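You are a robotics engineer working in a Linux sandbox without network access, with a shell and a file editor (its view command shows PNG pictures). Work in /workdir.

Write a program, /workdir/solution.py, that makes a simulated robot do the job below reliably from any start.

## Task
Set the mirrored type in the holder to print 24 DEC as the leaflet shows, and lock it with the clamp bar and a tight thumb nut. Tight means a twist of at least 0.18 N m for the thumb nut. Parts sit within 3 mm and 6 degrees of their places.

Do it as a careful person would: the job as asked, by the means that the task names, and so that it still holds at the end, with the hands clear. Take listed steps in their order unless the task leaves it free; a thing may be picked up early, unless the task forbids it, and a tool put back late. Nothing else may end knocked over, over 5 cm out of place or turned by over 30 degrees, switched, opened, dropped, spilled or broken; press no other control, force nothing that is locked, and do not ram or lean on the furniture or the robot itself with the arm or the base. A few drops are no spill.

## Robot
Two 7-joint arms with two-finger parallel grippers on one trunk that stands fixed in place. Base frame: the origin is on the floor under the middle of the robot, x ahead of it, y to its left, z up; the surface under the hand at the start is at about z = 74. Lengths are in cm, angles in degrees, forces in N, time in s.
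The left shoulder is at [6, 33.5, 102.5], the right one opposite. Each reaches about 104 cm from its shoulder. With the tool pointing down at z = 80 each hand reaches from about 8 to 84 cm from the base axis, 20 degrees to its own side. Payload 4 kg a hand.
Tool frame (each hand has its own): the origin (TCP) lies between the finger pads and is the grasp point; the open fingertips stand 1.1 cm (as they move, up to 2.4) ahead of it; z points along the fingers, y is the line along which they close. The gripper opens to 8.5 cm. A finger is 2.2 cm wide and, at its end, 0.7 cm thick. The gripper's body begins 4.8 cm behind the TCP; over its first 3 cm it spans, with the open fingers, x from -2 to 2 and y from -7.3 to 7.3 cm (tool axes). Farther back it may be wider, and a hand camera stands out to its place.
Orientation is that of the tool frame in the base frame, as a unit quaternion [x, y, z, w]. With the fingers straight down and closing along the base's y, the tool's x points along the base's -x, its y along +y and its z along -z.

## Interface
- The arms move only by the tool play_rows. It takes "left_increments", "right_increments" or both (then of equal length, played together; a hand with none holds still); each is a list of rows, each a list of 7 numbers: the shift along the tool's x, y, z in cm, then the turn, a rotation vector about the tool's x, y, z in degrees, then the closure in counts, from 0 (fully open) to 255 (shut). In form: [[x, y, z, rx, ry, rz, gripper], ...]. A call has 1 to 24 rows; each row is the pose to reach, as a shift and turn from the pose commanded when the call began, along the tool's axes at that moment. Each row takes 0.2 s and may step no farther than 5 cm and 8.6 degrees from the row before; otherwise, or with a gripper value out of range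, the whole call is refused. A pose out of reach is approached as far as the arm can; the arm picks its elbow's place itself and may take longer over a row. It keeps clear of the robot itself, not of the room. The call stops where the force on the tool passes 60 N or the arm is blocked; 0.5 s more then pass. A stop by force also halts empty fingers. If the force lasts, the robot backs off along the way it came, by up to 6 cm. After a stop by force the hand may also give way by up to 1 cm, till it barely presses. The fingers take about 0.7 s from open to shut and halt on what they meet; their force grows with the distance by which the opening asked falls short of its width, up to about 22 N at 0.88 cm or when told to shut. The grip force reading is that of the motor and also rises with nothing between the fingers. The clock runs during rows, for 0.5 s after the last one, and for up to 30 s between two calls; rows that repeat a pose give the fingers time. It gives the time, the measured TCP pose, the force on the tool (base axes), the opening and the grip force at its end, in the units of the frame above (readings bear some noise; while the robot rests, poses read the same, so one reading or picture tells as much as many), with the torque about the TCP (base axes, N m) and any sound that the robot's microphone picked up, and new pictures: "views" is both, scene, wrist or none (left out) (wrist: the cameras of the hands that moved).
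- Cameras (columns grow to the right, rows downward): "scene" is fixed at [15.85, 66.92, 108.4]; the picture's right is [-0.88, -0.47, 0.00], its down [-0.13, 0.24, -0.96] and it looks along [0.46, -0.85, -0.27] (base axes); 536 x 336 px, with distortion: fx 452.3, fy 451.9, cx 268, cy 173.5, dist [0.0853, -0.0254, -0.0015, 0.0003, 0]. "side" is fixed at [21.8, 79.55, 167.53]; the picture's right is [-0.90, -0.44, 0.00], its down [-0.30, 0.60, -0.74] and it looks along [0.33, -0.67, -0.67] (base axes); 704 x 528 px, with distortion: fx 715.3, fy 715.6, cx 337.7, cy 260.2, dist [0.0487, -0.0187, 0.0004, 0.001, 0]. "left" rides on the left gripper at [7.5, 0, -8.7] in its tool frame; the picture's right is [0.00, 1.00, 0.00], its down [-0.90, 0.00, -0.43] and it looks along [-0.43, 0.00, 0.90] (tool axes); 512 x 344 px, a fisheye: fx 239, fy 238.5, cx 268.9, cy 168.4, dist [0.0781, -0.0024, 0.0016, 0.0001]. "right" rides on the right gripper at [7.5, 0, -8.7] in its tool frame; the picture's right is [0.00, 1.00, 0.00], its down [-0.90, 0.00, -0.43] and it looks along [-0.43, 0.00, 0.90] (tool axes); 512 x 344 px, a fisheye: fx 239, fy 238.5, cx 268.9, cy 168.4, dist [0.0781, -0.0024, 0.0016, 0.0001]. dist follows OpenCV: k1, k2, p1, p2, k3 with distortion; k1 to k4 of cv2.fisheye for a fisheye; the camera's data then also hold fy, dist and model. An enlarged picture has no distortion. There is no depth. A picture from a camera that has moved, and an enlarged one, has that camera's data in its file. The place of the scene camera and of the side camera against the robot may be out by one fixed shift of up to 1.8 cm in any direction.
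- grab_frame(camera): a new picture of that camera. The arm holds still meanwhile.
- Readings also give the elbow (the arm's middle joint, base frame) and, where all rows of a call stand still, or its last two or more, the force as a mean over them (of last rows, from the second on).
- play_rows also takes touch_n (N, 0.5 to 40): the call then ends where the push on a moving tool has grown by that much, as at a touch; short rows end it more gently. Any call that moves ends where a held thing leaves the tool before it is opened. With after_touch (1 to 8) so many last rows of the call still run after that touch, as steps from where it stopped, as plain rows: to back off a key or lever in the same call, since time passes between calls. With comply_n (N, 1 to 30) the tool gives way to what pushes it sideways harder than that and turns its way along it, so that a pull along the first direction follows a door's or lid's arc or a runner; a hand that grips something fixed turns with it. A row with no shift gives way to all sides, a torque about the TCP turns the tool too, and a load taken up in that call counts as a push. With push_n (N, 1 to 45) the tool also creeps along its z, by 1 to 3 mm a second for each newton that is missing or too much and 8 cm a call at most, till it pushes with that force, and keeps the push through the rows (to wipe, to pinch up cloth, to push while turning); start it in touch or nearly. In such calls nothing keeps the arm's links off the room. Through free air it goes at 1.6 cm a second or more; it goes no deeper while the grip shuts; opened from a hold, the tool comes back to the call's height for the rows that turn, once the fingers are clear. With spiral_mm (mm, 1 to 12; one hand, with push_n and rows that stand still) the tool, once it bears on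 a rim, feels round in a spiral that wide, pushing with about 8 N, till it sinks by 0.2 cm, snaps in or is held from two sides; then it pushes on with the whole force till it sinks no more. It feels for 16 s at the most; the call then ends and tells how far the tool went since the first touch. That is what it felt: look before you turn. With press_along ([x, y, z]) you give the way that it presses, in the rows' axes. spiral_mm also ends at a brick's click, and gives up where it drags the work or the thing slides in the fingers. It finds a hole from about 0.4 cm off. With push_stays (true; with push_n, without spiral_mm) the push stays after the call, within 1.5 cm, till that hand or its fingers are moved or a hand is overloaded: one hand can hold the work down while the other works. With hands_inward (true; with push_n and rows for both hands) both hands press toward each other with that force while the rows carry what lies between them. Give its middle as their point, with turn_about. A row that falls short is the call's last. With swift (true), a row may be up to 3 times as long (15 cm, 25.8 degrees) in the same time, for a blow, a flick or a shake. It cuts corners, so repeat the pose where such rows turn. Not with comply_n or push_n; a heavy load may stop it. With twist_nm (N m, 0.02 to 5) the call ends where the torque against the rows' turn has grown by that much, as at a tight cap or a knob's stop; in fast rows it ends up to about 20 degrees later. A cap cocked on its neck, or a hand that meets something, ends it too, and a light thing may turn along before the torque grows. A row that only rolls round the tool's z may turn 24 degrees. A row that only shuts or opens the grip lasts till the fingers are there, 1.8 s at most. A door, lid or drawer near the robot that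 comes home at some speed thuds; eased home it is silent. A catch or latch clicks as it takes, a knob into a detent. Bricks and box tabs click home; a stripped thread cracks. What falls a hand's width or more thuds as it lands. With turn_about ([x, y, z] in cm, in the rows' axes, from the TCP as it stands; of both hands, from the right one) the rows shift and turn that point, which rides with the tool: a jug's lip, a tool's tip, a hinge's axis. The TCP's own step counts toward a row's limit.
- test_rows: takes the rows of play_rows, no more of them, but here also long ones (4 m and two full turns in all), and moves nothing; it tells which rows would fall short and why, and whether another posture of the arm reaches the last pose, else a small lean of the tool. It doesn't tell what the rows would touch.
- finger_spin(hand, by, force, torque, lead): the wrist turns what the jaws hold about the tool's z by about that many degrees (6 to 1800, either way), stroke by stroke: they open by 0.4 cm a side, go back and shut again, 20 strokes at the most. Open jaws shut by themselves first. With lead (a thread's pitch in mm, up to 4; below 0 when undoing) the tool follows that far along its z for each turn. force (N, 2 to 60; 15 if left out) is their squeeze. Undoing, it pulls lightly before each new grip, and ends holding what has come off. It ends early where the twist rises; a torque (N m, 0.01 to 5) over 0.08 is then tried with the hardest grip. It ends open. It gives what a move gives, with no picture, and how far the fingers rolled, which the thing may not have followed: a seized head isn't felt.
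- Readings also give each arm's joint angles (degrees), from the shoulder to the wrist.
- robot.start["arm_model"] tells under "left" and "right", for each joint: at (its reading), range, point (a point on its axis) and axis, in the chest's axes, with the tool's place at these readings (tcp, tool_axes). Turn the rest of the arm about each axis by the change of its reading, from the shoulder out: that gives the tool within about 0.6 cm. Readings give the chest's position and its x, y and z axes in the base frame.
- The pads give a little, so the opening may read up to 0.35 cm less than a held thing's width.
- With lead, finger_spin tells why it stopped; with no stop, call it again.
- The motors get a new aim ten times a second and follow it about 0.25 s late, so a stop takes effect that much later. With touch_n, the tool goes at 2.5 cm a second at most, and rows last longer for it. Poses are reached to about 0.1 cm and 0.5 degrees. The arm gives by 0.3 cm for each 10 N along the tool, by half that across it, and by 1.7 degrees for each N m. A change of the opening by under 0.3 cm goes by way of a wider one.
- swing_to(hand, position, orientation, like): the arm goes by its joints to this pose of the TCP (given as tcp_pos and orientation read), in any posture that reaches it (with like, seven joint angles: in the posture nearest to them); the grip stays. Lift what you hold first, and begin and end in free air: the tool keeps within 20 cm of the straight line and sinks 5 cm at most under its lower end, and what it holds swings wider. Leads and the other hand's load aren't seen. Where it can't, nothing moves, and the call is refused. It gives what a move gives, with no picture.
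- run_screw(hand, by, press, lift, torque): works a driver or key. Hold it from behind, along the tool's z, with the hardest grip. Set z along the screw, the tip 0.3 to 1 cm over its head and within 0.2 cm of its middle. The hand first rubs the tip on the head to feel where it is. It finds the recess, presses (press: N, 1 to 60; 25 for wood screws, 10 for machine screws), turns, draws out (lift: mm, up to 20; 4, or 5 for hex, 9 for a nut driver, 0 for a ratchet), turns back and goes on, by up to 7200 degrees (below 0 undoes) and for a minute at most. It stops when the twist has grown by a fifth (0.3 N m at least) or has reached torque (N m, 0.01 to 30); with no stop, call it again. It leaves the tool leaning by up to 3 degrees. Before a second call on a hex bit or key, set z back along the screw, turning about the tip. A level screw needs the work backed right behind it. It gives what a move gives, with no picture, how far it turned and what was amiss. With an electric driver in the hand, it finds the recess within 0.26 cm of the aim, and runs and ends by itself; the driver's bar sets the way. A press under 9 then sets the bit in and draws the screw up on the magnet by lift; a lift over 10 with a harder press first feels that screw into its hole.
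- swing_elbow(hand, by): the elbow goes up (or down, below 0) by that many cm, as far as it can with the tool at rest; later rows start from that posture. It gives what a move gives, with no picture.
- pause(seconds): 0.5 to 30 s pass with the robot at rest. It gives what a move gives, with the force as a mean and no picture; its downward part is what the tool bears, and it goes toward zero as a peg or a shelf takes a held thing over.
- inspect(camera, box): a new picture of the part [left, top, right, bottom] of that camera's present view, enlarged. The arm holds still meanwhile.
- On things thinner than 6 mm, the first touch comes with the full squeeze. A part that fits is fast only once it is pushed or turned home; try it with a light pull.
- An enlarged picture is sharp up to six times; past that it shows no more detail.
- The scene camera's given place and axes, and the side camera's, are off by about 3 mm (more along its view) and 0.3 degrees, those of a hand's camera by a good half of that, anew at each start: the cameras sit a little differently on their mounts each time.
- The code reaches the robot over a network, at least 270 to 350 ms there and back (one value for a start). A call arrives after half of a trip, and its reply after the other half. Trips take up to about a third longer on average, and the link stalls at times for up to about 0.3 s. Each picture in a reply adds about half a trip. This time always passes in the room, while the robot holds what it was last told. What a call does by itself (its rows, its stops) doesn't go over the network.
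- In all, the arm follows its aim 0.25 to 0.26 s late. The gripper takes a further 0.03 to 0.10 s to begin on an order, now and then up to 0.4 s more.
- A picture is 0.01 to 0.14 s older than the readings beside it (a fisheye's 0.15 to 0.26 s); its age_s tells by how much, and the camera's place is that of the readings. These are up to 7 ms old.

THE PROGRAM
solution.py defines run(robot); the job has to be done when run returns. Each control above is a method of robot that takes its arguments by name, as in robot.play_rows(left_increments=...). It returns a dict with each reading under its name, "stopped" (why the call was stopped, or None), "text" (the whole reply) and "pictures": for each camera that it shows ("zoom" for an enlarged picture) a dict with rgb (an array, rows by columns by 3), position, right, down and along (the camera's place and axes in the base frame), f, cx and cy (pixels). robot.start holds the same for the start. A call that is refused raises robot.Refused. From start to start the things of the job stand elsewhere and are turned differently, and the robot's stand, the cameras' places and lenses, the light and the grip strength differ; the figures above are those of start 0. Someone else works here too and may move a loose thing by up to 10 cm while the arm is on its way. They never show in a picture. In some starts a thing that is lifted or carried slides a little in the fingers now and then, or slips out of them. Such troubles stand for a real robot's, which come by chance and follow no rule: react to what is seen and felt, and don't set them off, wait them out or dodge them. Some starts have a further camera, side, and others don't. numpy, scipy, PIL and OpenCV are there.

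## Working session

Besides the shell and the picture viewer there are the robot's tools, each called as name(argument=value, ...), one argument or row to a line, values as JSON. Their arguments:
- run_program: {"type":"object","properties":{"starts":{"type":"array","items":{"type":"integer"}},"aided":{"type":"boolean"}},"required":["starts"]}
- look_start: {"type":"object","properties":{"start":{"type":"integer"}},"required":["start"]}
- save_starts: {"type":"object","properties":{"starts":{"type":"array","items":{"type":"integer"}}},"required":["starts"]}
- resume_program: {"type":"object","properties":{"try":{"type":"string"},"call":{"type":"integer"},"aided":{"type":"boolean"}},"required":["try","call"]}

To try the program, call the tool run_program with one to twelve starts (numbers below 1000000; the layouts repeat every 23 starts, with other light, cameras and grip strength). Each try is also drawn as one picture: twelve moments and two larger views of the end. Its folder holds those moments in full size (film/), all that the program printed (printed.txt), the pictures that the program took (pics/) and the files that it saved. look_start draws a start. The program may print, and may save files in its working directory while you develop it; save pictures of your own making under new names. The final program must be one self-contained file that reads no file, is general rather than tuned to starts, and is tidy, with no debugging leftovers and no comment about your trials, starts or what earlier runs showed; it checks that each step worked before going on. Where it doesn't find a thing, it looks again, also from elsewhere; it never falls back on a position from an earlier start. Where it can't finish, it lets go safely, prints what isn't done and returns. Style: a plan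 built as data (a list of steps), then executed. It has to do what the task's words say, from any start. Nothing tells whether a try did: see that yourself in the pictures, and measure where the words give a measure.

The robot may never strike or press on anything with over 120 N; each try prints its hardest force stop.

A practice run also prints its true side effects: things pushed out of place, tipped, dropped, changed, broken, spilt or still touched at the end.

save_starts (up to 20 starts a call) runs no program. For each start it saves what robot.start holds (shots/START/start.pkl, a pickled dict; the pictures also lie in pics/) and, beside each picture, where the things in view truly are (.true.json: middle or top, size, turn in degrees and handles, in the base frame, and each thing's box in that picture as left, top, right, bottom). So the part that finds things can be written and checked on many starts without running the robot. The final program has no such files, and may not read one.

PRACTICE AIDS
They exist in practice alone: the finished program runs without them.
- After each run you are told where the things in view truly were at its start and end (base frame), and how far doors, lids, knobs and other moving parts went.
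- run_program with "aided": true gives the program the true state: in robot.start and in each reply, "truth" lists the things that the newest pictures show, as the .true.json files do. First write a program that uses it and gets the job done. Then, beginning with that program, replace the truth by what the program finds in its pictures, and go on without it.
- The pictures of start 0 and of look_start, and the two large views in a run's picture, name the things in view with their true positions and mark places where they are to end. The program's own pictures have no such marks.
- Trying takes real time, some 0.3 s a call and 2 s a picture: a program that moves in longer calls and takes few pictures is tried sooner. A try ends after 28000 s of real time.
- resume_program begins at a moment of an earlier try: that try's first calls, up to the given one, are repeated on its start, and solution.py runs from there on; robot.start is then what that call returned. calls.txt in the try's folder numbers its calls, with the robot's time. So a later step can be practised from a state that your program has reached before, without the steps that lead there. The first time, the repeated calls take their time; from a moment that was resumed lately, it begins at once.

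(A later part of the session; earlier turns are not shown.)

View /workdir/runs/041_start202/film.png

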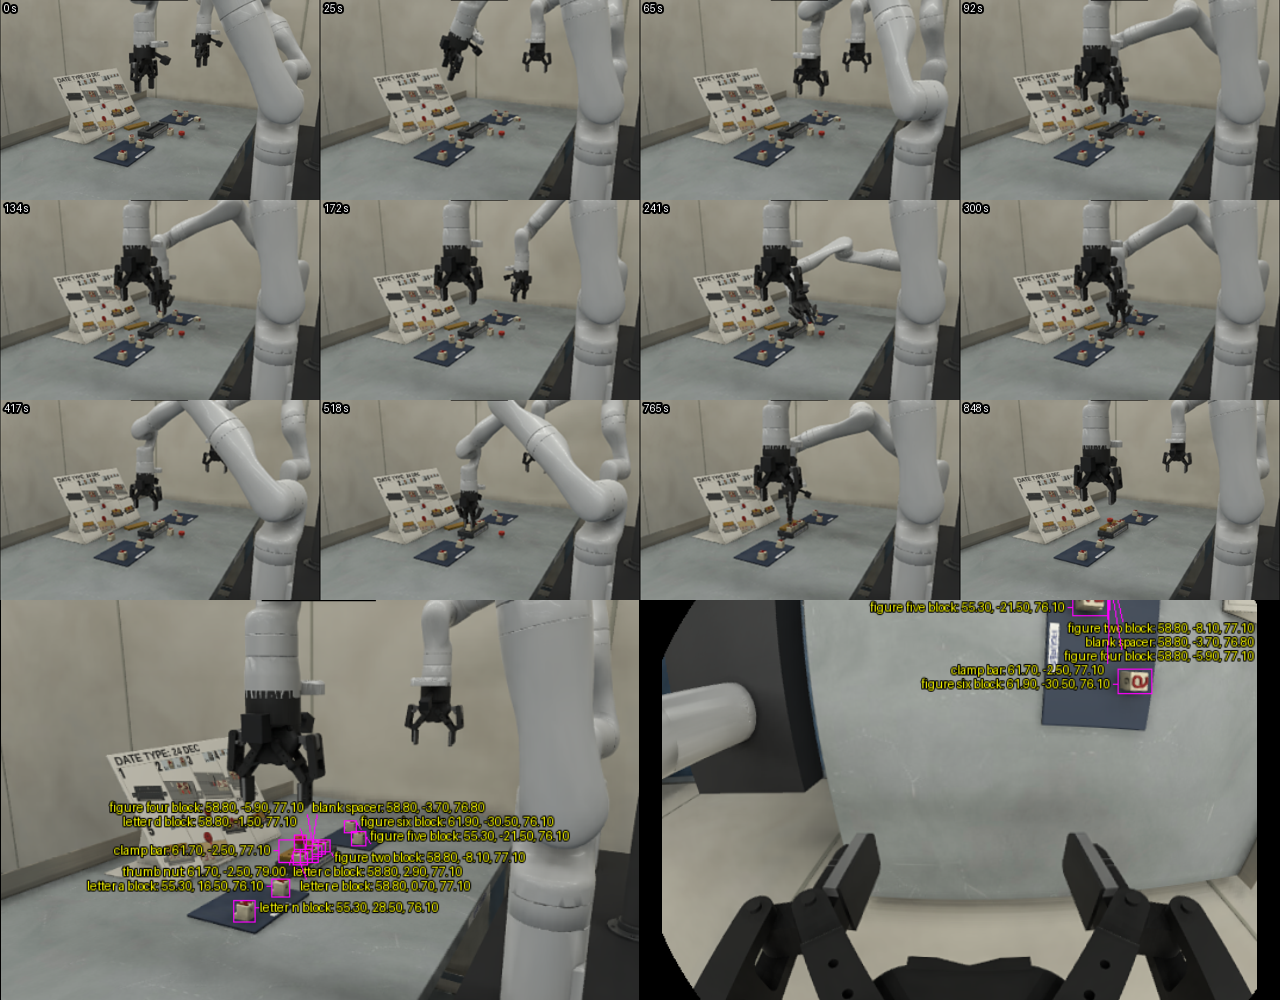

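```bash
cd /workdir; sed -n 1,560p solution.py
```

```text
"""Set the date type 24 DEC in its holder and lock it with the clamp bar and the thumb nut.

Lengths are in cm and angles in degrees. A pose is a 4 x 4 matrix in the base frame.
"""
from collections import deque, namedtuple
from contextlib import suppress
from functools import lru_cache
from itertools import islice, product

import cv2
import numpy as np
from numpy.linalg import inv, norm
from scipy.spatial.transform import Rotation

X, Y, Z = np.eye(3)
TABLE = 74.0


class Mishap(Exception):
    """A step went wrong in a way that another try may mend."""


# ---------------------------------------------------------------- geometry

def shift(*offset):
    pose = np.eye(4)
    pose[:3, 3] = np.ravel(offset)
    return pose


def turn(rotvec):
    pose = np.eye(4)
    pose[:3, :3] = cv2.Rodrigues(np.radians(np.asarray(rotvec, float)))[0]
    return pose


def rotvec_of(pose):
    return Rotation.from_matrix(pose[:3, :3]).as_rotvec(degrees=True)


def carry(pose, points):
    return np.asarray(points) @ pose[:3, :3].T + pose[:3, 3]


def unit(v):
    return v / np.maximum(norm(v, axis=-1, keepdims=True), 1e-9)


def angle(a, b):
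    return np.degrees(np.arccos(np.clip(unit(a) @ unit(b), -1, 1)))


def swing(a, b):
    """The rotation vector of the shortest turn that takes direction a to b."""
    return unit(np.cross(a, b)) * angle(a, b)


def heading(degrees, lean=90.0):
    """The direction that leans this far from the vertical toward a compass heading."""
    a, b = np.radians([degrees, lean])
    return np.array([np.cos(a) * np.sin(b), np.sin(a) * np.sin(b), np.cos(b)])


def spin(pose):
    """A pose's turn alone."""
    return shift(-pose[:3, 3]) @ pose


def is_near(pose, other, distance, degrees):
    return norm((pose - other)[:3, 3]) < distance and norm(rotvec_of(pose @ inv(other))) < degrees


def grid(*axes):
    return np.stack(np.meshgrid(*axes, indexing="ij"), -1).reshape(-1, len(axes))


def span(half, step):
    n = int(round(half / step))
    return np.arange(-n, n + 1) * step


# ---------------------------------------------------------------- shapes

PAINTS = ("beige", "red", "brass", "grey", "dark", "navy", "print", "any")
Prism = namedtuple("Prism", "outline low high paint bevel", defaults=("any", 0.0))


def oblong(x0, x1, y0, y1):
    return np.array([[x0, y0], [x1, y0], [x1, y1], [x0, y1]], float)


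def polygon(x, y, radius, corners=12):
    a = (np.arange(corners) + 0.5) * 2 * np.pi / corners
    return np.c_[x + radius * np.cos(a), y + radius * np.sin(a)]


def stroke(a, b, radius):
    a, b = np.array(a), np.array(b)
    arc = np.arctan2(*(b - a)[::-1]) + np.radians([-90, -45, 0, 45, 90])
    cap = radius * np.c_[np.cos(arc), np.sin(arc)]
    return np.vstack([b + cap, a - cap])


class Solid:
    """A union of convex prisms."""

    def __init__(self, prisms):
        self.prisms = prisms
        self.corners = [np.array([[*p, z] for z in (q.low, q.high) for p in q.outline]) for q in prisms]
        self.planes = np.zeros((len(prisms), max(len(q.outline) for q in prisms) + 2, 4))
        for planes, q in zip(self.planes, prisms):
            along = unit(np.roll(q.outline, -1, 0) - q.outline)
            out = np.c_[along[:, 1], -along[:, 0], 0 * along[:, 0]]
            planes[:] = 0, 0, 1, -q.high
            planes[-1] = 0, 0, -1, q.low
            planes[:len(out)] = np.c_[out, -(out[:, :2] * q.outline).sum(1)]
        self.hull = np.vstack(self.corners)
        self.middle = (self.hull.min(0) + self.hull.max(0)) / 2
        self.radius = norm(self.hull - self.middle, axis=1).max()

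    def _heights(self, points):
        flat = self.planes.reshape(-1, 4)
        return (points @ flat[:, :3].T + flat[:, 3]).reshape(len(points), *self.planes.shape[:2])

    def gaps(self, points):
        """How far each point lies outside each prism."""
        return self._heights(points).max(2)

    def hides(self, points, eye):
        start = self._heights(points)
        rate = self._heights(eye[None]) - start
        crossing = -start / np.where(abs(rate) < 1e-9, 1e-9, rate)
        enter = np.where(rate < 0, crossing, 0).max(2)
        leave = np.where(rate >= 0, crossing, 1).min(2)
        return (enter < leave).any(1)

    def rims(self, pitch):
        """Points along all edges, with the normals of the two faces that meet there."""
        rows = []
        for index, (q, planes, corners) in enumerate(zip(self.prisms, self.planes, self.corners)):
            n = len(q.outline)
            for i in range(n):
                j, side = (i + 1) % n, planes[i, :3]
                for a, b, other in ((i, j, -Z), (n + i, n + j, Z), (j, n + j, planes[j, :3])):
                    count = int(norm(corners[b] - corners[a]) / pitch + (0.618 * (i + 1)) % 1)
                    for t in (np.arange(count) + 0.5) / max(count, 1):
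                        rows.append([*(corners[a] + t * (corners[b] - corners[a])), *side, *other, index])
        rows = np.array(rows)
        return rows[:, :3], rows[:, 3:6], rows[:, 6:9], rows[:, 9].astype(int)


class Shape(Solid):
    """A solid with the edges and the painted spots by which it is told in a picture."""

    def __init__(self, prisms, pitch):
        super().__init__(prisms)
        paints = np.array([PAINTS.index(q.paint) for q in prisms])
        points, first, second, owner = self.rims(pitch)
        self.smooth = (first * second).sum(1) > 0.6
        bare, real = [], np.zeros(len(points), bool)
        for face, other in ((first, second), (second, first)):
            over = self.gaps(points + 0.01 * (face + other))
            under = self.gaps(points + 0.01 * (other - face)).min(1)
            bare.append(self.gaps(points + 0.01 * (face - other * ~self.smooth[:, None])).min(1) > 0)
            other_paint = (over.min(1) < 0) & (paints[over.argmin(1)] != paints[owner])
            real |= bare[-1] & (other_paint | (over.min(1) > 0) & ((under > 0) | self.smooth))
        self.points, self.smooth = points[real], self.smooth[real]
        self.normals = np.stack([first, second], 1)[real]
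        self.bare = np.stack(bare, 1)[real]
        self.bevel = np.array([q.bevel for q in prisms])[owner][real]
        self.red = (paints == PAINTS.index("red"))[owner][real]
        self.spots, self.spot_normals, self.spot_paints = self._spots(paints, pitch)

    def _spots(self, paints, pitch):
        rows, rng = [], np.random.default_rng(0)
        for q, planes, corners, paint in zip(self.prisms, self.planes, self.corners, paints):
            n = len(q.outline)
            faces = [(corners[[i, (i + 1) % n, n + (i + 1) % n, n + i]], planes[i, :3]) for i in range(n)]
            for face, normal in faces + [(corners[:n], -Z), (corners[n:], Z)]:
                middle = face.mean(0)
                a, b = face - middle, np.roll(face, -1, 0) - middle
                areas = norm(np.cross(a, b), axis=1) / 2
                count = int(areas.sum() / pitch ** 2 * (1.0 if q.paint == "red" else 0.5) + 0.3)
                k = rng.choice(len(face), count, p=areas / areas.sum())
                t, r = rng.random((2, count, 1))
                spots = middle + 0.9 * np.sqrt(r) * (t * a[k] + (1 - t) * b[k]) + 0.01 * normal
                rows += [[*p, *normal, paint] for p in spots if q.paint != "any"]
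        rows = np.array(rows).reshape(-1, 7)
        rows = rows[self.gaps(rows[:, :3]).min(1) > 0]
        return rows[:, :3], rows[:, 3:6], rows[:, 6].astype(int)

    def edges_from(self, eye):
        """The edge points that show from this eye, their outward directions, and which of them border red."""
        sight = unit(eye - self.points)
        facing = np.einsum("ijk,ik->ij", self.normals, sight)
        outline = facing.prod(1) < 0
        shown = ((facing > 0.02) & self.bare).any(1) & (outline | ~(self.smooth | self.red))
        normals, sight, facing = self.normals[shown], sight[shown], facing[shown]
        corner = normals.sum(1)
        outward = unit(np.cross(np.cross(normals[:, 0], normals[:, 1]), sight))
        outward[(outward * corner).sum(1) < 0] *= -1
        bulge = np.where(outline[shown, None], outward, unit(corner))
        points = self.points[shown] + self.bevel[shown, None] * (bulge - corner)
        free = ~self.hides(self.points[shown] + 0.02 * ((facing > 0)[:, :, None] * normals).sum(1), eye)
        return points[free], outward[free], self.red[shown][free]

    def spots_from(self, eye):
        shown = (unit(eye - self.spots) * self.spot_normals).sum(1) > 0.2
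        shown[shown] = ~self.hides(self.spots[shown], eye)
        return self.spots[shown], self.spot_paints[shown]


# The mirrored glyphs as lines, seen from above with the block's foot at the top.
GLYPHS = {
    "2": [[(0.6, 0.58), (0.36, 0.92), (-0.3, 0.92), (-0.6, 0.58), (-0.6, 0.2), (0.6, -0.72), (0.6, -0.92),
           (-0.6, -0.92)]],
    "4": [[(-0.37, -0.92), (-0.37, 0.92), (0.6, -0.35), (-0.65, -0.35)]],
    "5": [[(-0.58, 0.92), (0.48, 0.92), (0.53, 0.18), (-0.27, 0.18), (-0.6, -0.12), (-0.6, -0.6), (-0.27, -0.92),
           (0.33, -0.92), (0.6, -0.68)]],
    "6": [[(-0.48, 0.92), (0.12, 0.92), (0.6, 0.35), (0.6, -0.6), (0.27, -0.92), (-0.27, -0.92), (-0.6, -0.6),
           (-0.6, -0.18), (-0.27, 0.12), (0.6, 0.12)]],
    "A": [[(-0.6, -0.92), (0, 0.92), (0.6, -0.92)], [(-0.4, -0.4), (0.4, -0.4)]],
    "C": [[(-0.6, 0.63), (-0.27, 0.92), (0.26, 0.92), (0.6, 0.5), (0.6, -0.5), (0.26, -0.92), (-0.27, -0.92),
           (-0.6, -0.63)]],
    "D": [[(0.6, 0.92), (-0.05, 0.92), (-0.6, 0.45), (-0.6, -0.45), (-0.05, -0.92), (0.6, -0.92), (0.6, 0.92)]],
    "E": [[(-0.6, 0.92), (0.6, 0.92), (0.6, -0.92), (-0.6, -0.92)], [(0.6, 0), (-0.36, 0)]],
    "N": [[(-0.6, 0.92), (-0.6, -0.92), (0.6, 0.92), (0.6, -0.92)]],
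}
BODY = Prism(oblong(-1.1, 1.1, -1.2, 1.2), 0, 2.8, "beige", 0.1)
FOOT = Prism(oblong(-1.05, 1.05, 1.0, 1.8), 0, 0.92, "beige", 0.1)
SPACER = [BODY._replace(high=2.4, paint="grey"), FOOT._replace(paint="grey")]
BAR = [Prism(oblong(-6.58, 6.58, -1.89, 1.89), 0, 1.08, "brass"),
       *(Prism(polygon(x, 0, 0.36), 1, 1.1) for x in (-5, 0, 5))]
NUT = [Prism(polygon(0, 0, 1.4), 1.45, 2.7, "red", 0.03), Prism(polygon(0, 0, 0.69), 0, 1.45),
       Prism(polygon(0, 0, 0.35), 2.6, 2.72)]
MAT = [Prism(oblong(-9.5, 9.5, -7.5, 7.5), 0, 0.6, "navy")]
LEAFLET = [Prism(oblong(-21, 21, 0, 29.7), -0.3, 0, "print")]

# The holder's frame lies on the table under the stud, with x along the row and y toward the back.
FLOOR, SHELF, STUD_TOP, ROW_Y = 1.6, 2.55, 4.78, -3.18
HOLDER = [
    Prism(oblong(-7.96, 7.96, -5.55, -4.53), 0, SHELF, "dark"),
    Prism(oblong(-7.96, 7.96, -1.18, 1.84), 0, SHELF, "dark"),
    Prism(oblong(-7.96, -6.78, -4.53, -1.18), 0, SHELF, "dark"),
    Prism(oblong(6.78, 7.96, -4.53, -1.18), 0, SHELF, "dark"),
    Prism(oblong(-6.78, 6.78, -4.53, -1.18), 0, FLOOR, "dark"),
    Prism(oblong(-10.2, 10.2, -3.03, -0.65), 0, 0.26, "dark"),
    Prism(polygon(0, 0, 0.3), SHELF, STUD_TOP, "any", 0.1),
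    Prism(polygon(-5, 0, 0.3), SHELF, 3.15, "any", 0.1),
    Prism(polygon(5, 0, 0.3), SHELF, 3.15, "any", 0.1),
]


def type_block(glyph):
    lines = [pair for line in GLYPHS[glyph] for pair in zip(line, line[1:])]
    return [BODY, FOOT] + [Prism(stroke(a, b, 0.15), 2.8, 3.0, "red") for a, b in lines]


def tip_ahead(width):
    """How far the fingertips stand ahead of the TCP at this opening."""
    return np.sqrt(32.66 - (width / 2 - 0.6) ** 2) - 3.29


class Bulk(Solid):
    """A solid with points on its edges, for telling how near it comes to another."""

    def __init__(self, prisms, pitch):
        super().__init__(prisms)
        self.skin = np.vstack([self.hull, self.rims(pitch)[0]])


@lru_cache(None)
def hand_bulk(width):
    """The fingers, and the rest of the hand, in the tool frame."""
    inner, tip = width / 2, tip_ahead(width)

    def pair(half, near, far, low, high):
        return [Prism(oblong(-half, half, *sorted((s * near, s * far))), low, high) for s in (-1, 1)]

    fingers = [*pair(1.1, inner, inner + 0.7, tip - 3.8, tip),
               *pair(0.75, inner + 0.7, inner + 1.35, tip - 3.8, tip - 0.55)]
    rest = pair(1.45, inner, inner + 3.1, tip - 6, tip - 3.8) + [
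        Prism(oblong(-2, 2, -7.4, 7.4), -10.5, -3.6),
        Prism(polygon(0, 0, 4.6, 8), -31, -10.3),
        Prism(oblong(-5.4, -2.8, -1.9, 1.9), -15, -8.4),
        Prism(oblong(4, 10.2, -2.5, 2.5), -24, -8.3)]
    return Bulk(fingers, 0.4), Bulk(rest, 2.5)


# ---------------------------------------------------------------- vision

SLANTS = 8  # edge directions told apart in a search


def ramp(value, low, high):
    return np.clip((value - low) / (high - low), 0, 1)


def blur(image, sigma):
    return cv2.GaussianBlur(image.astype(np.float32), (0, 0), sigma)


def sample(image, pixels):
    pixels = np.asarray(pixels, np.float32)
    return cv2.remap(image, pixels[..., 0], pixels[..., 1], cv2.INTER_LINEAR, borderMode=cv2.BORDER_REPLICATE)


def paints_of(tones):
    """How well each pixel goes with each paint, from its lightness, redness and yellowness against the table."""
    light, a, b = cv2.split(tones)
    red, brass = ramp(a - 0.5 * b, 0.35, 0.75), ramp(b - 0.5 * a, 0.5, 0.8)
    grey = ramp(abs(a), 0.16, 0.08) * ramp(abs(b + 0.03), 0.16, 0.09)
    beige = ramp(b, 0.1, 0.18) * (1 - red) * (1 - brass)
    printed = ramp(blur(abs(light - blur(light, 5)), 5), 0.02, 0.05)
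    return np.stack([beige, red, brass, grey, grey * ramp(light, 0, -0.2), ramp(b, -0.14, -0.22), printed])


def edges_of(tones):
    """Each pixel's edge, as a complex number: its strength from 0 to 1 and twice its direction."""
    slope = (cv2.Sobel(tones, -1, 1, 0) + 1j * cv2.Sobel(tones, -1, 0, 1)) / 8
    return (slope ** 2).sum(2) / ((abs(slope) ** 2).sum(2) + 0.025 ** 2)


class View:
    """An undistorted picture with its camera."""

    def __init__(self, picture, camera, white, target):
        rgb = picture["rgb"]
        self.camera, self.target = camera, target
        self.f, self.centre = picture["f"], np.array([picture["cx"], picture["cy"]])
        self.size = np.array(rgb.shape[1::-1])
        self.scale = self.f / norm(target - self.eye)
        self.grain = max(0.7, 0.25 * self.scale ** 0.4)
        light = np.log((blur(rgb, self.grain) + 12) / (white + 12)).astype(np.float32)
        r, g, b = cv2.split(np.where(rgb >= 250, light.max(2, keepdims=True), light))
        self.tones = cv2.merge([g, 2 * (r - g), 2 * (g - b)])
        self.paints = paints_of(self.tones)
        self.near_red = cv2.dilate(self.paints[PAINTS.index("red")], np.ones((5, 5)))
        self.free = np.ones(g.shape, np.uint8)
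        self.screens = []
        self.coarse = {}

    @property
    def eye(self):
        return self.camera[:3, 3]

    def project(self, points):
        local = carry(inv(self.camera), points)
        return self.f * local[..., :2] / np.maximum(local[..., 2:], 0.1) + self.centre

    def spot(self, pixel, height):
        """The point at this height that a pixel shows."""
        ray = self.camera[:3, :3] @ np.r_[(pixel - self.centre) / self.f, 1]
        return self.eye + ray * (height - self.eye[2]) / min(ray[2], -1e-3)

    def cover(self, bodies):
        """The mask of what convex bodies, each given by its corners, cover in the picture."""
        mask = np.zeros_like(self.free)
        for corners in bodies:
            cv2.fillConvexPoly(mask, cv2.convexHull(np.clip(self.project(corners), -2e4, 2e4).astype(np.int32)), 1)
        return mask

    def shows(self, pixels):
        cell = np.clip(np.round(pixels).astype(int), 0, self.size - 1)
        return ((pixels > 3) & (pixels < self.size - 4)).all(-1) & (self.free[cell[..., 1], cell[..., 0]] > 0)

    def sees(self, points):
        seen = self.shows(self.project(points))
        for solid, pose in self.screens:
            seen[seen] = ~solid.hides(carry(inv(pose), points[seen]), carry(inv(pose), self.eye))
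        return seen

    def cues(self, cell):
        """Maps, from -1 to 1 and in cells of this size, of each paint and each slant of edge; 0 where hidden."""
        if cell not in self.coarse:
            zoom = min(1.0, 1 / (cell * self.scale))
            tones, free, *paints = (cv2.resize(image, None, fx=zoom, fy=zoom, interpolation=cv2.INTER_AREA)
                                    for image in (self.tones, self.free, *self.paints))
            edge, seen = edges_of(tones), cv2.erode(free, np.ones((3, 3)), borderValue=0)
            edges = [abs(edge) * ramp(np.cos(np.angle(edge) - 2 * np.pi * k / SLANTS), 0.5, 0.9) for k in range(SLANTS)]
            maps = paints + [cv2.dilate(slant, np.ones((3, 3))) for slant in edges]
            self.coarse[cell] = zoom, np.stack([(2 * blur(m, 0.8) - 1) * seen for m in maps])
        return self.coarse[cell]


def patches(view, paint, thickness, area):
    """The middles of the patches of a paint that are at least so thick and so large."""
    mask = (view.paints[PAINTS.index(paint)] > 0.5) * view.free
    mask = cv2.morphologyEx(mask, cv2.MORPH_OPEN, np.ones((int(thickness * view.scale) | 1,) * 2))
    _, _, stats, middles = cv2.connectedComponentsWithStats(mask)
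    middles = middles[1:][stats[1:, cv2.CC_STAT_AREA] > area * view.scale ** 2]
    return [view.spot(middle, TABLE + 2.5) for middle in middles]


def grey_squares(view, side=2.3, cell=0.16):
    """The middles of the cubes that would show the grey, about level squares in a picture: the spacer is one."""
    axis = span(min(26, 400 / view.scale), cell)
    plan = (grid(axis, axis, [0]) + [*view.target[:2], TABLE + 2.6]).reshape(len(axis), len(axis), 3)
    pixels = view.project(plan)
    edge = edges_of(sample(blur(view.tones, 0.4 * cell * view.scale), pixels)) * view.shows(pixels)
    cells = span(side, cell) + 1j * span(side, cell)[:, None]
    squareness = 0
    for slant in np.exp(1j * np.radians(np.arange(0, 90, 10))):
        sides = []
        for normal in slant * 1j ** np.arange(4):
            local = cells / normal
            kernel = np.exp(-0.5 * ((local.real - side / 2) / 0.15) ** 2) * (abs(local.imag) < 0.42 * side)
            sides.append(np.maximum(cv2.filter2D((edge / normal ** 2).real, -1, kernel / kernel.sum()), 0))
        squareness = np.maximum(squareness, np.prod(sides, 0) ** 0.1)
    pale = view.paints[PAINTS.index("grey")] * ramp(view.tones[..., 0], -0.5, -0.3)
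    heat = squareness * blur(sample(pale, pixels), 0.4 / cell)
    peaks = (heat == cv2.dilate(heat, np.ones((13, 13)))) & (heat > 0.63)
    return list(plan[peaks][np.argsort(-heat[peaks])] - 1.2 * Z)


def busiest_dark(view, cell=0.2):
    """Where dark grey things show the most edges: the holder, if it is in the picture."""
    zoom, cues = view.cues(cell)
    heat = blur((cues[-SLANTS:].max(0) > -0.3) * np.maximum(cues[PAINTS.index("dark")], 0), 3.5 / cell)
    return [view.spot(np.array(cv2.minMaxLoc(heat)[3]) / zoom, TABLE + 2)] if heat.max() > 0.1 else []


def search(shape, view, point, ground, paint, turns, spread, cell):
    """Score the shape in each turn, resting on the ground with its paint near the line of sight to the point.

    Gives each turn's best score and pose.
    """
    ray = unit(point - view.eye)
    facing = np.einsum("ijk,ok->oij", shape.normals, -ray @ turns)
    edge_shown = ((facing > 0.05) & shape.bare).any(2) & ((facing.prod(2) < 0) | ~shape.smooth) & ~shape.red
    spot_shown = -ray @ turns @ shape.spot_normals.T > 0.25
    cue = spot_shown & (shape.spot_paints == PAINTS.index(paint))
    useful = cue.sum(1) >= 0.25 * cue.sum(1).max()
    turns, cue, shown = turns[useful], cue[useful], np.c_[spot_shown, edge_shown][useful]
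    middle = np.einsum("oij,oj->oi", turns, cue @ shape.spots / cue.sum(1, keepdims=True))
    height = ground - (turns[:, 2] @ shape.hull.T).min(1) + middle[:, 2]
    origins = view.eye + ray * ((height - view.eye[2]) / ray[2])[:, None] - middle
    axes = view.camera[:3, :3]
    points = (np.vstack([shape.spots, shape.points]) @ turns.transpose(0, 2, 1) + (origins - view.eye)[:, None]) @ axes
    along = np.cross(shape.normals[:, 0], shape.normals[:, 1]) @ turns.transpose(0, 2, 1) @ axes
    rims = points[:, len(shape.spots):]
    along = along[..., :2] - along[..., 2:] * rims[..., :2] / rims[..., 2:]
    slants = np.round(np.arctan2(along[..., 0], -along[..., 1]) * SLANTS / np.pi).astype(int) % SLANTS
    layers = np.c_[np.tile(shape.spot_paints, (len(turns), 1)), len(view.paints) + slants][shown]
    zoom, cues = view.cues(cell)
    lens = np.diag([view.f * zoom, view.f * zoom, 1])
    lens[:2, 2] = (view.centre + 0.5) * zoom
    points, firsts = (lens @ points[shown].T).astype(np.float32, order="C"), np.cumsum(shown.sum(1)) - shown.sum(1)
    offsets, scores = grid(span(spread, 2 * cell), span(spread, 2 * cell), [0]), []
    for offset in (offsets @ axes @ lens.T).astype(np.float32):
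        moved = points + offset[:, None]
        depth = np.maximum(moved[2], 0.1)
        column, row = (np.clip(moved[k] / depth, 0, cues.shape[2 - k] - 1).astype(int) for k in (0, 1))
        scores.append(np.add.reduceat(cues.take((layers * cues.shape[1] + row) * cues.shape[2] + column), firsts))
    poses = np.tile(np.eye(4), (len(turns), 1, 1))
    poses[:, :3, :3], poses[:, :3, 3] = turns, origins + offsets[np.argmax(scores, 0)]
    return np.max(scores, 0) / (shown.sum(1) + 20), poses


Match = namedtuple("Match", "points pull miss weight")


def match_edges(shape, pose, view, reach):
    """For each edge point in sight: how far off the nearest edge in the picture is, and along what direction."""
    points, pull, red = shape.edges_from(carry(inv(pose), view.eye))
    points, pull = carry(pose, points), pull @ pose[:3, :3].T
    shown = view.sees(points)
    points, pull, red, pixels = points[shown], pull[shown], red[shown], view.project(points[shown])
    if not len(points):
        return Match(points, pull, np.zeros(0), np.zeros(0))
    across = unit(view.project(points + 0.01 * np.cross(pull, unit(points - view.eye))) - pixels)[:, ::-1] * [1, -1]
    scale = ((view.project(points + 0.01 * pull) - pixels) * across).sum(1) / 0.01
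    across, scale = across * np.sign(scale)[:, None], abs(scale) + 1e-6
    steps = span(min(np.ceil(reach * scale.max()) + 2, 60), 1.0)
    line = pixels[:, None] + steps[:, None] * across[:, None]
    aside = 1.5 * view.grain * across[:, None, ::-1] * [1, -1]
    profile = sum(sample(view.tones, line + k * aside) for k in (-1, 0, 1)) / 3
    change, near_red = np.gradient(profile, axis=1), sample(view.near_red, line)
    slope = np.where(red[:, None], np.maximum(-change[..., 1], 0) * near_red, norm(change, axis=2) * (1 - near_red))
    left, mid, right = slope[:, :-2], slope[:, 1:-1], slope[:, 2:]
    offset = (steps[1:-1] + 0.5 * (left - right) / np.minimum(left - 2 * mid + right, -1e-9)) / scale[:, None]
    strength = mid ** 2 / (mid ** 2 + 0.015 ** 2) * ((mid >= left) & (mid > right) & view.shows(line[:, 1:-1]))
    appeal = strength * mid ** 0.5 * np.exp(-1.5 * np.minimum(abs(offset) / reach, 4) ** 2)
    best = np.arange(len(points)), appeal.argmax(1)
    return Match(points, pull, np.clip(offset[best], -2 * reach, 2 * reach), strength[best])


def levers(match, origin):
    """How a small shift and a small turn about the origin move each edge point along its pull."""
    return np.c_[match.pull, np.cross(match.points - origin, match.pull)]


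def robust_step(rows, miss, weight, reach, stiffness, strain):
    step = np.zeros(rows.shape[1])
    for _ in range(4):
        w = weight / (1 + ((miss - rows @ step) / (0.4 * reach)) ** 2) ** 2
        step = np.linalg.solve((rows.T * w) @ rows + stiffness + 0.05 * np.eye(len(step)),
                               (rows.T * w) @ miss - stiffness @ strain)
    return step


def nudged(pose, step, origin):
    return shift(origin + step[:3]) @ turn(np.degrees(step[3:])) @ shift(-origin) @ pose


def strain_of(pose, rest, point):
    return np.r_[carry(pose, point) - carry(rest, point), np.radians(rotvec_of(pose @ inv(rest)))]


def fit(shape, pose, views, reaches, stiffness):
    """Draw the shape's edges onto those in the pictures, held to the given pose by springs of this stiffness."""
    rest = pose
    for reach in reaches:
        origin = carry(pose, shape.middle)
        match = Match(*map(np.concatenate, zip(*(match_edges(shape, pose, view, reach) for view in views))))
        strain = strain_of(pose, rest, shape.middle)
        step = robust_step(levers(match, origin), match.miss, match.weight, reach, stiffness, strain)
        pose = nudged(pose, step, origin)
    return pose


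def rate(shape, pose, view, within, paint_weight=1.0):
    """How well the picture bears out the shape at this pose, from 0 to 1, and how much of the shape is in it."""
    match = match_edges(shape, pose, view, 2 * within)
    spots, paints = shape.spots_from(carry(inv(pose), view.eye))
    pixels, shown = view.project(carry(pose, spots)), view.sees(carry(pose, spots))
    if shown.sum() < 5 or len(match.miss) < 5:
        return 0.0, 0.0
    column, row = np.round(pixels[shown]).astype(int).T
    hits = view.paints[paints[shown], row, column]
    painted = np.prod([np.r_[hits[paints[shown] == paint], 1, 1].mean() for paint in set(paints[shown])])
    return painted ** paint_weight * np.mean(match.weight * np.exp(-0.5 * (match.miss / within) ** 2)), shown.mean()


def calibrate(shape, sightings, views):
    """Fit a shape that stands level on the table, and the camera's error on its mount, to views from one camera.

    The sightings are the poses at which each view alone puts the shape.
    """
    rough = np.median(sightings, 0)
    pose = rest = shift(*rough[:2, 3], TABLE) @ turn(rotvec_of(rough)[2] * Z)
    cameras, fix = [view.camera for view in views], np.eye(4)
    stiffness = np.diag([0, 0, 20, 3e5, 3e5, 0] + [0.1] * 3 + [300] * 3)
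    for reach, trust in [(0.15, 1.0)] + [(reach, reach) for reach in (0.3, 0.2, 0.15, 0.1, 0.08, 0.06, 0.06)]:
        rows, misses, weights = [], [], []
        for sighting, view in zip(sightings, views):
            match = match_edges(shape, sighting, view, reach)
            on_camera = levers(match, view.eye).reshape(-1, 2, 3) @ view.camera[:3, :3]
            apart = match.points - carry(pose @ inv(sighting), match.points)
            rows.append(np.c_[levers(match, pose[:3, 3]), -on_camera.reshape(-1, 6)])
            misses.append(match.miss + (apart * match.pull).sum(1))
            weights.append(match.weight)
        strain = np.r_[strain_of(pose, rest, 0 * Z), strain_of(fix, np.eye(4), 0 * Z)]
        step = robust_step(*map(np.concatenate, (rows, misses, weights)), trust, stiffness, strain)
        pose, fix = nudged(pose, step[:6], pose[:3, 3]), fix @ nudged(np.eye(4), step[6:], 0 * Z)
        sightings = [pose] * len(views)
        for view, camera in zip(views, cameras):
            view.camera = camera @ fix
    return pose, fix
```

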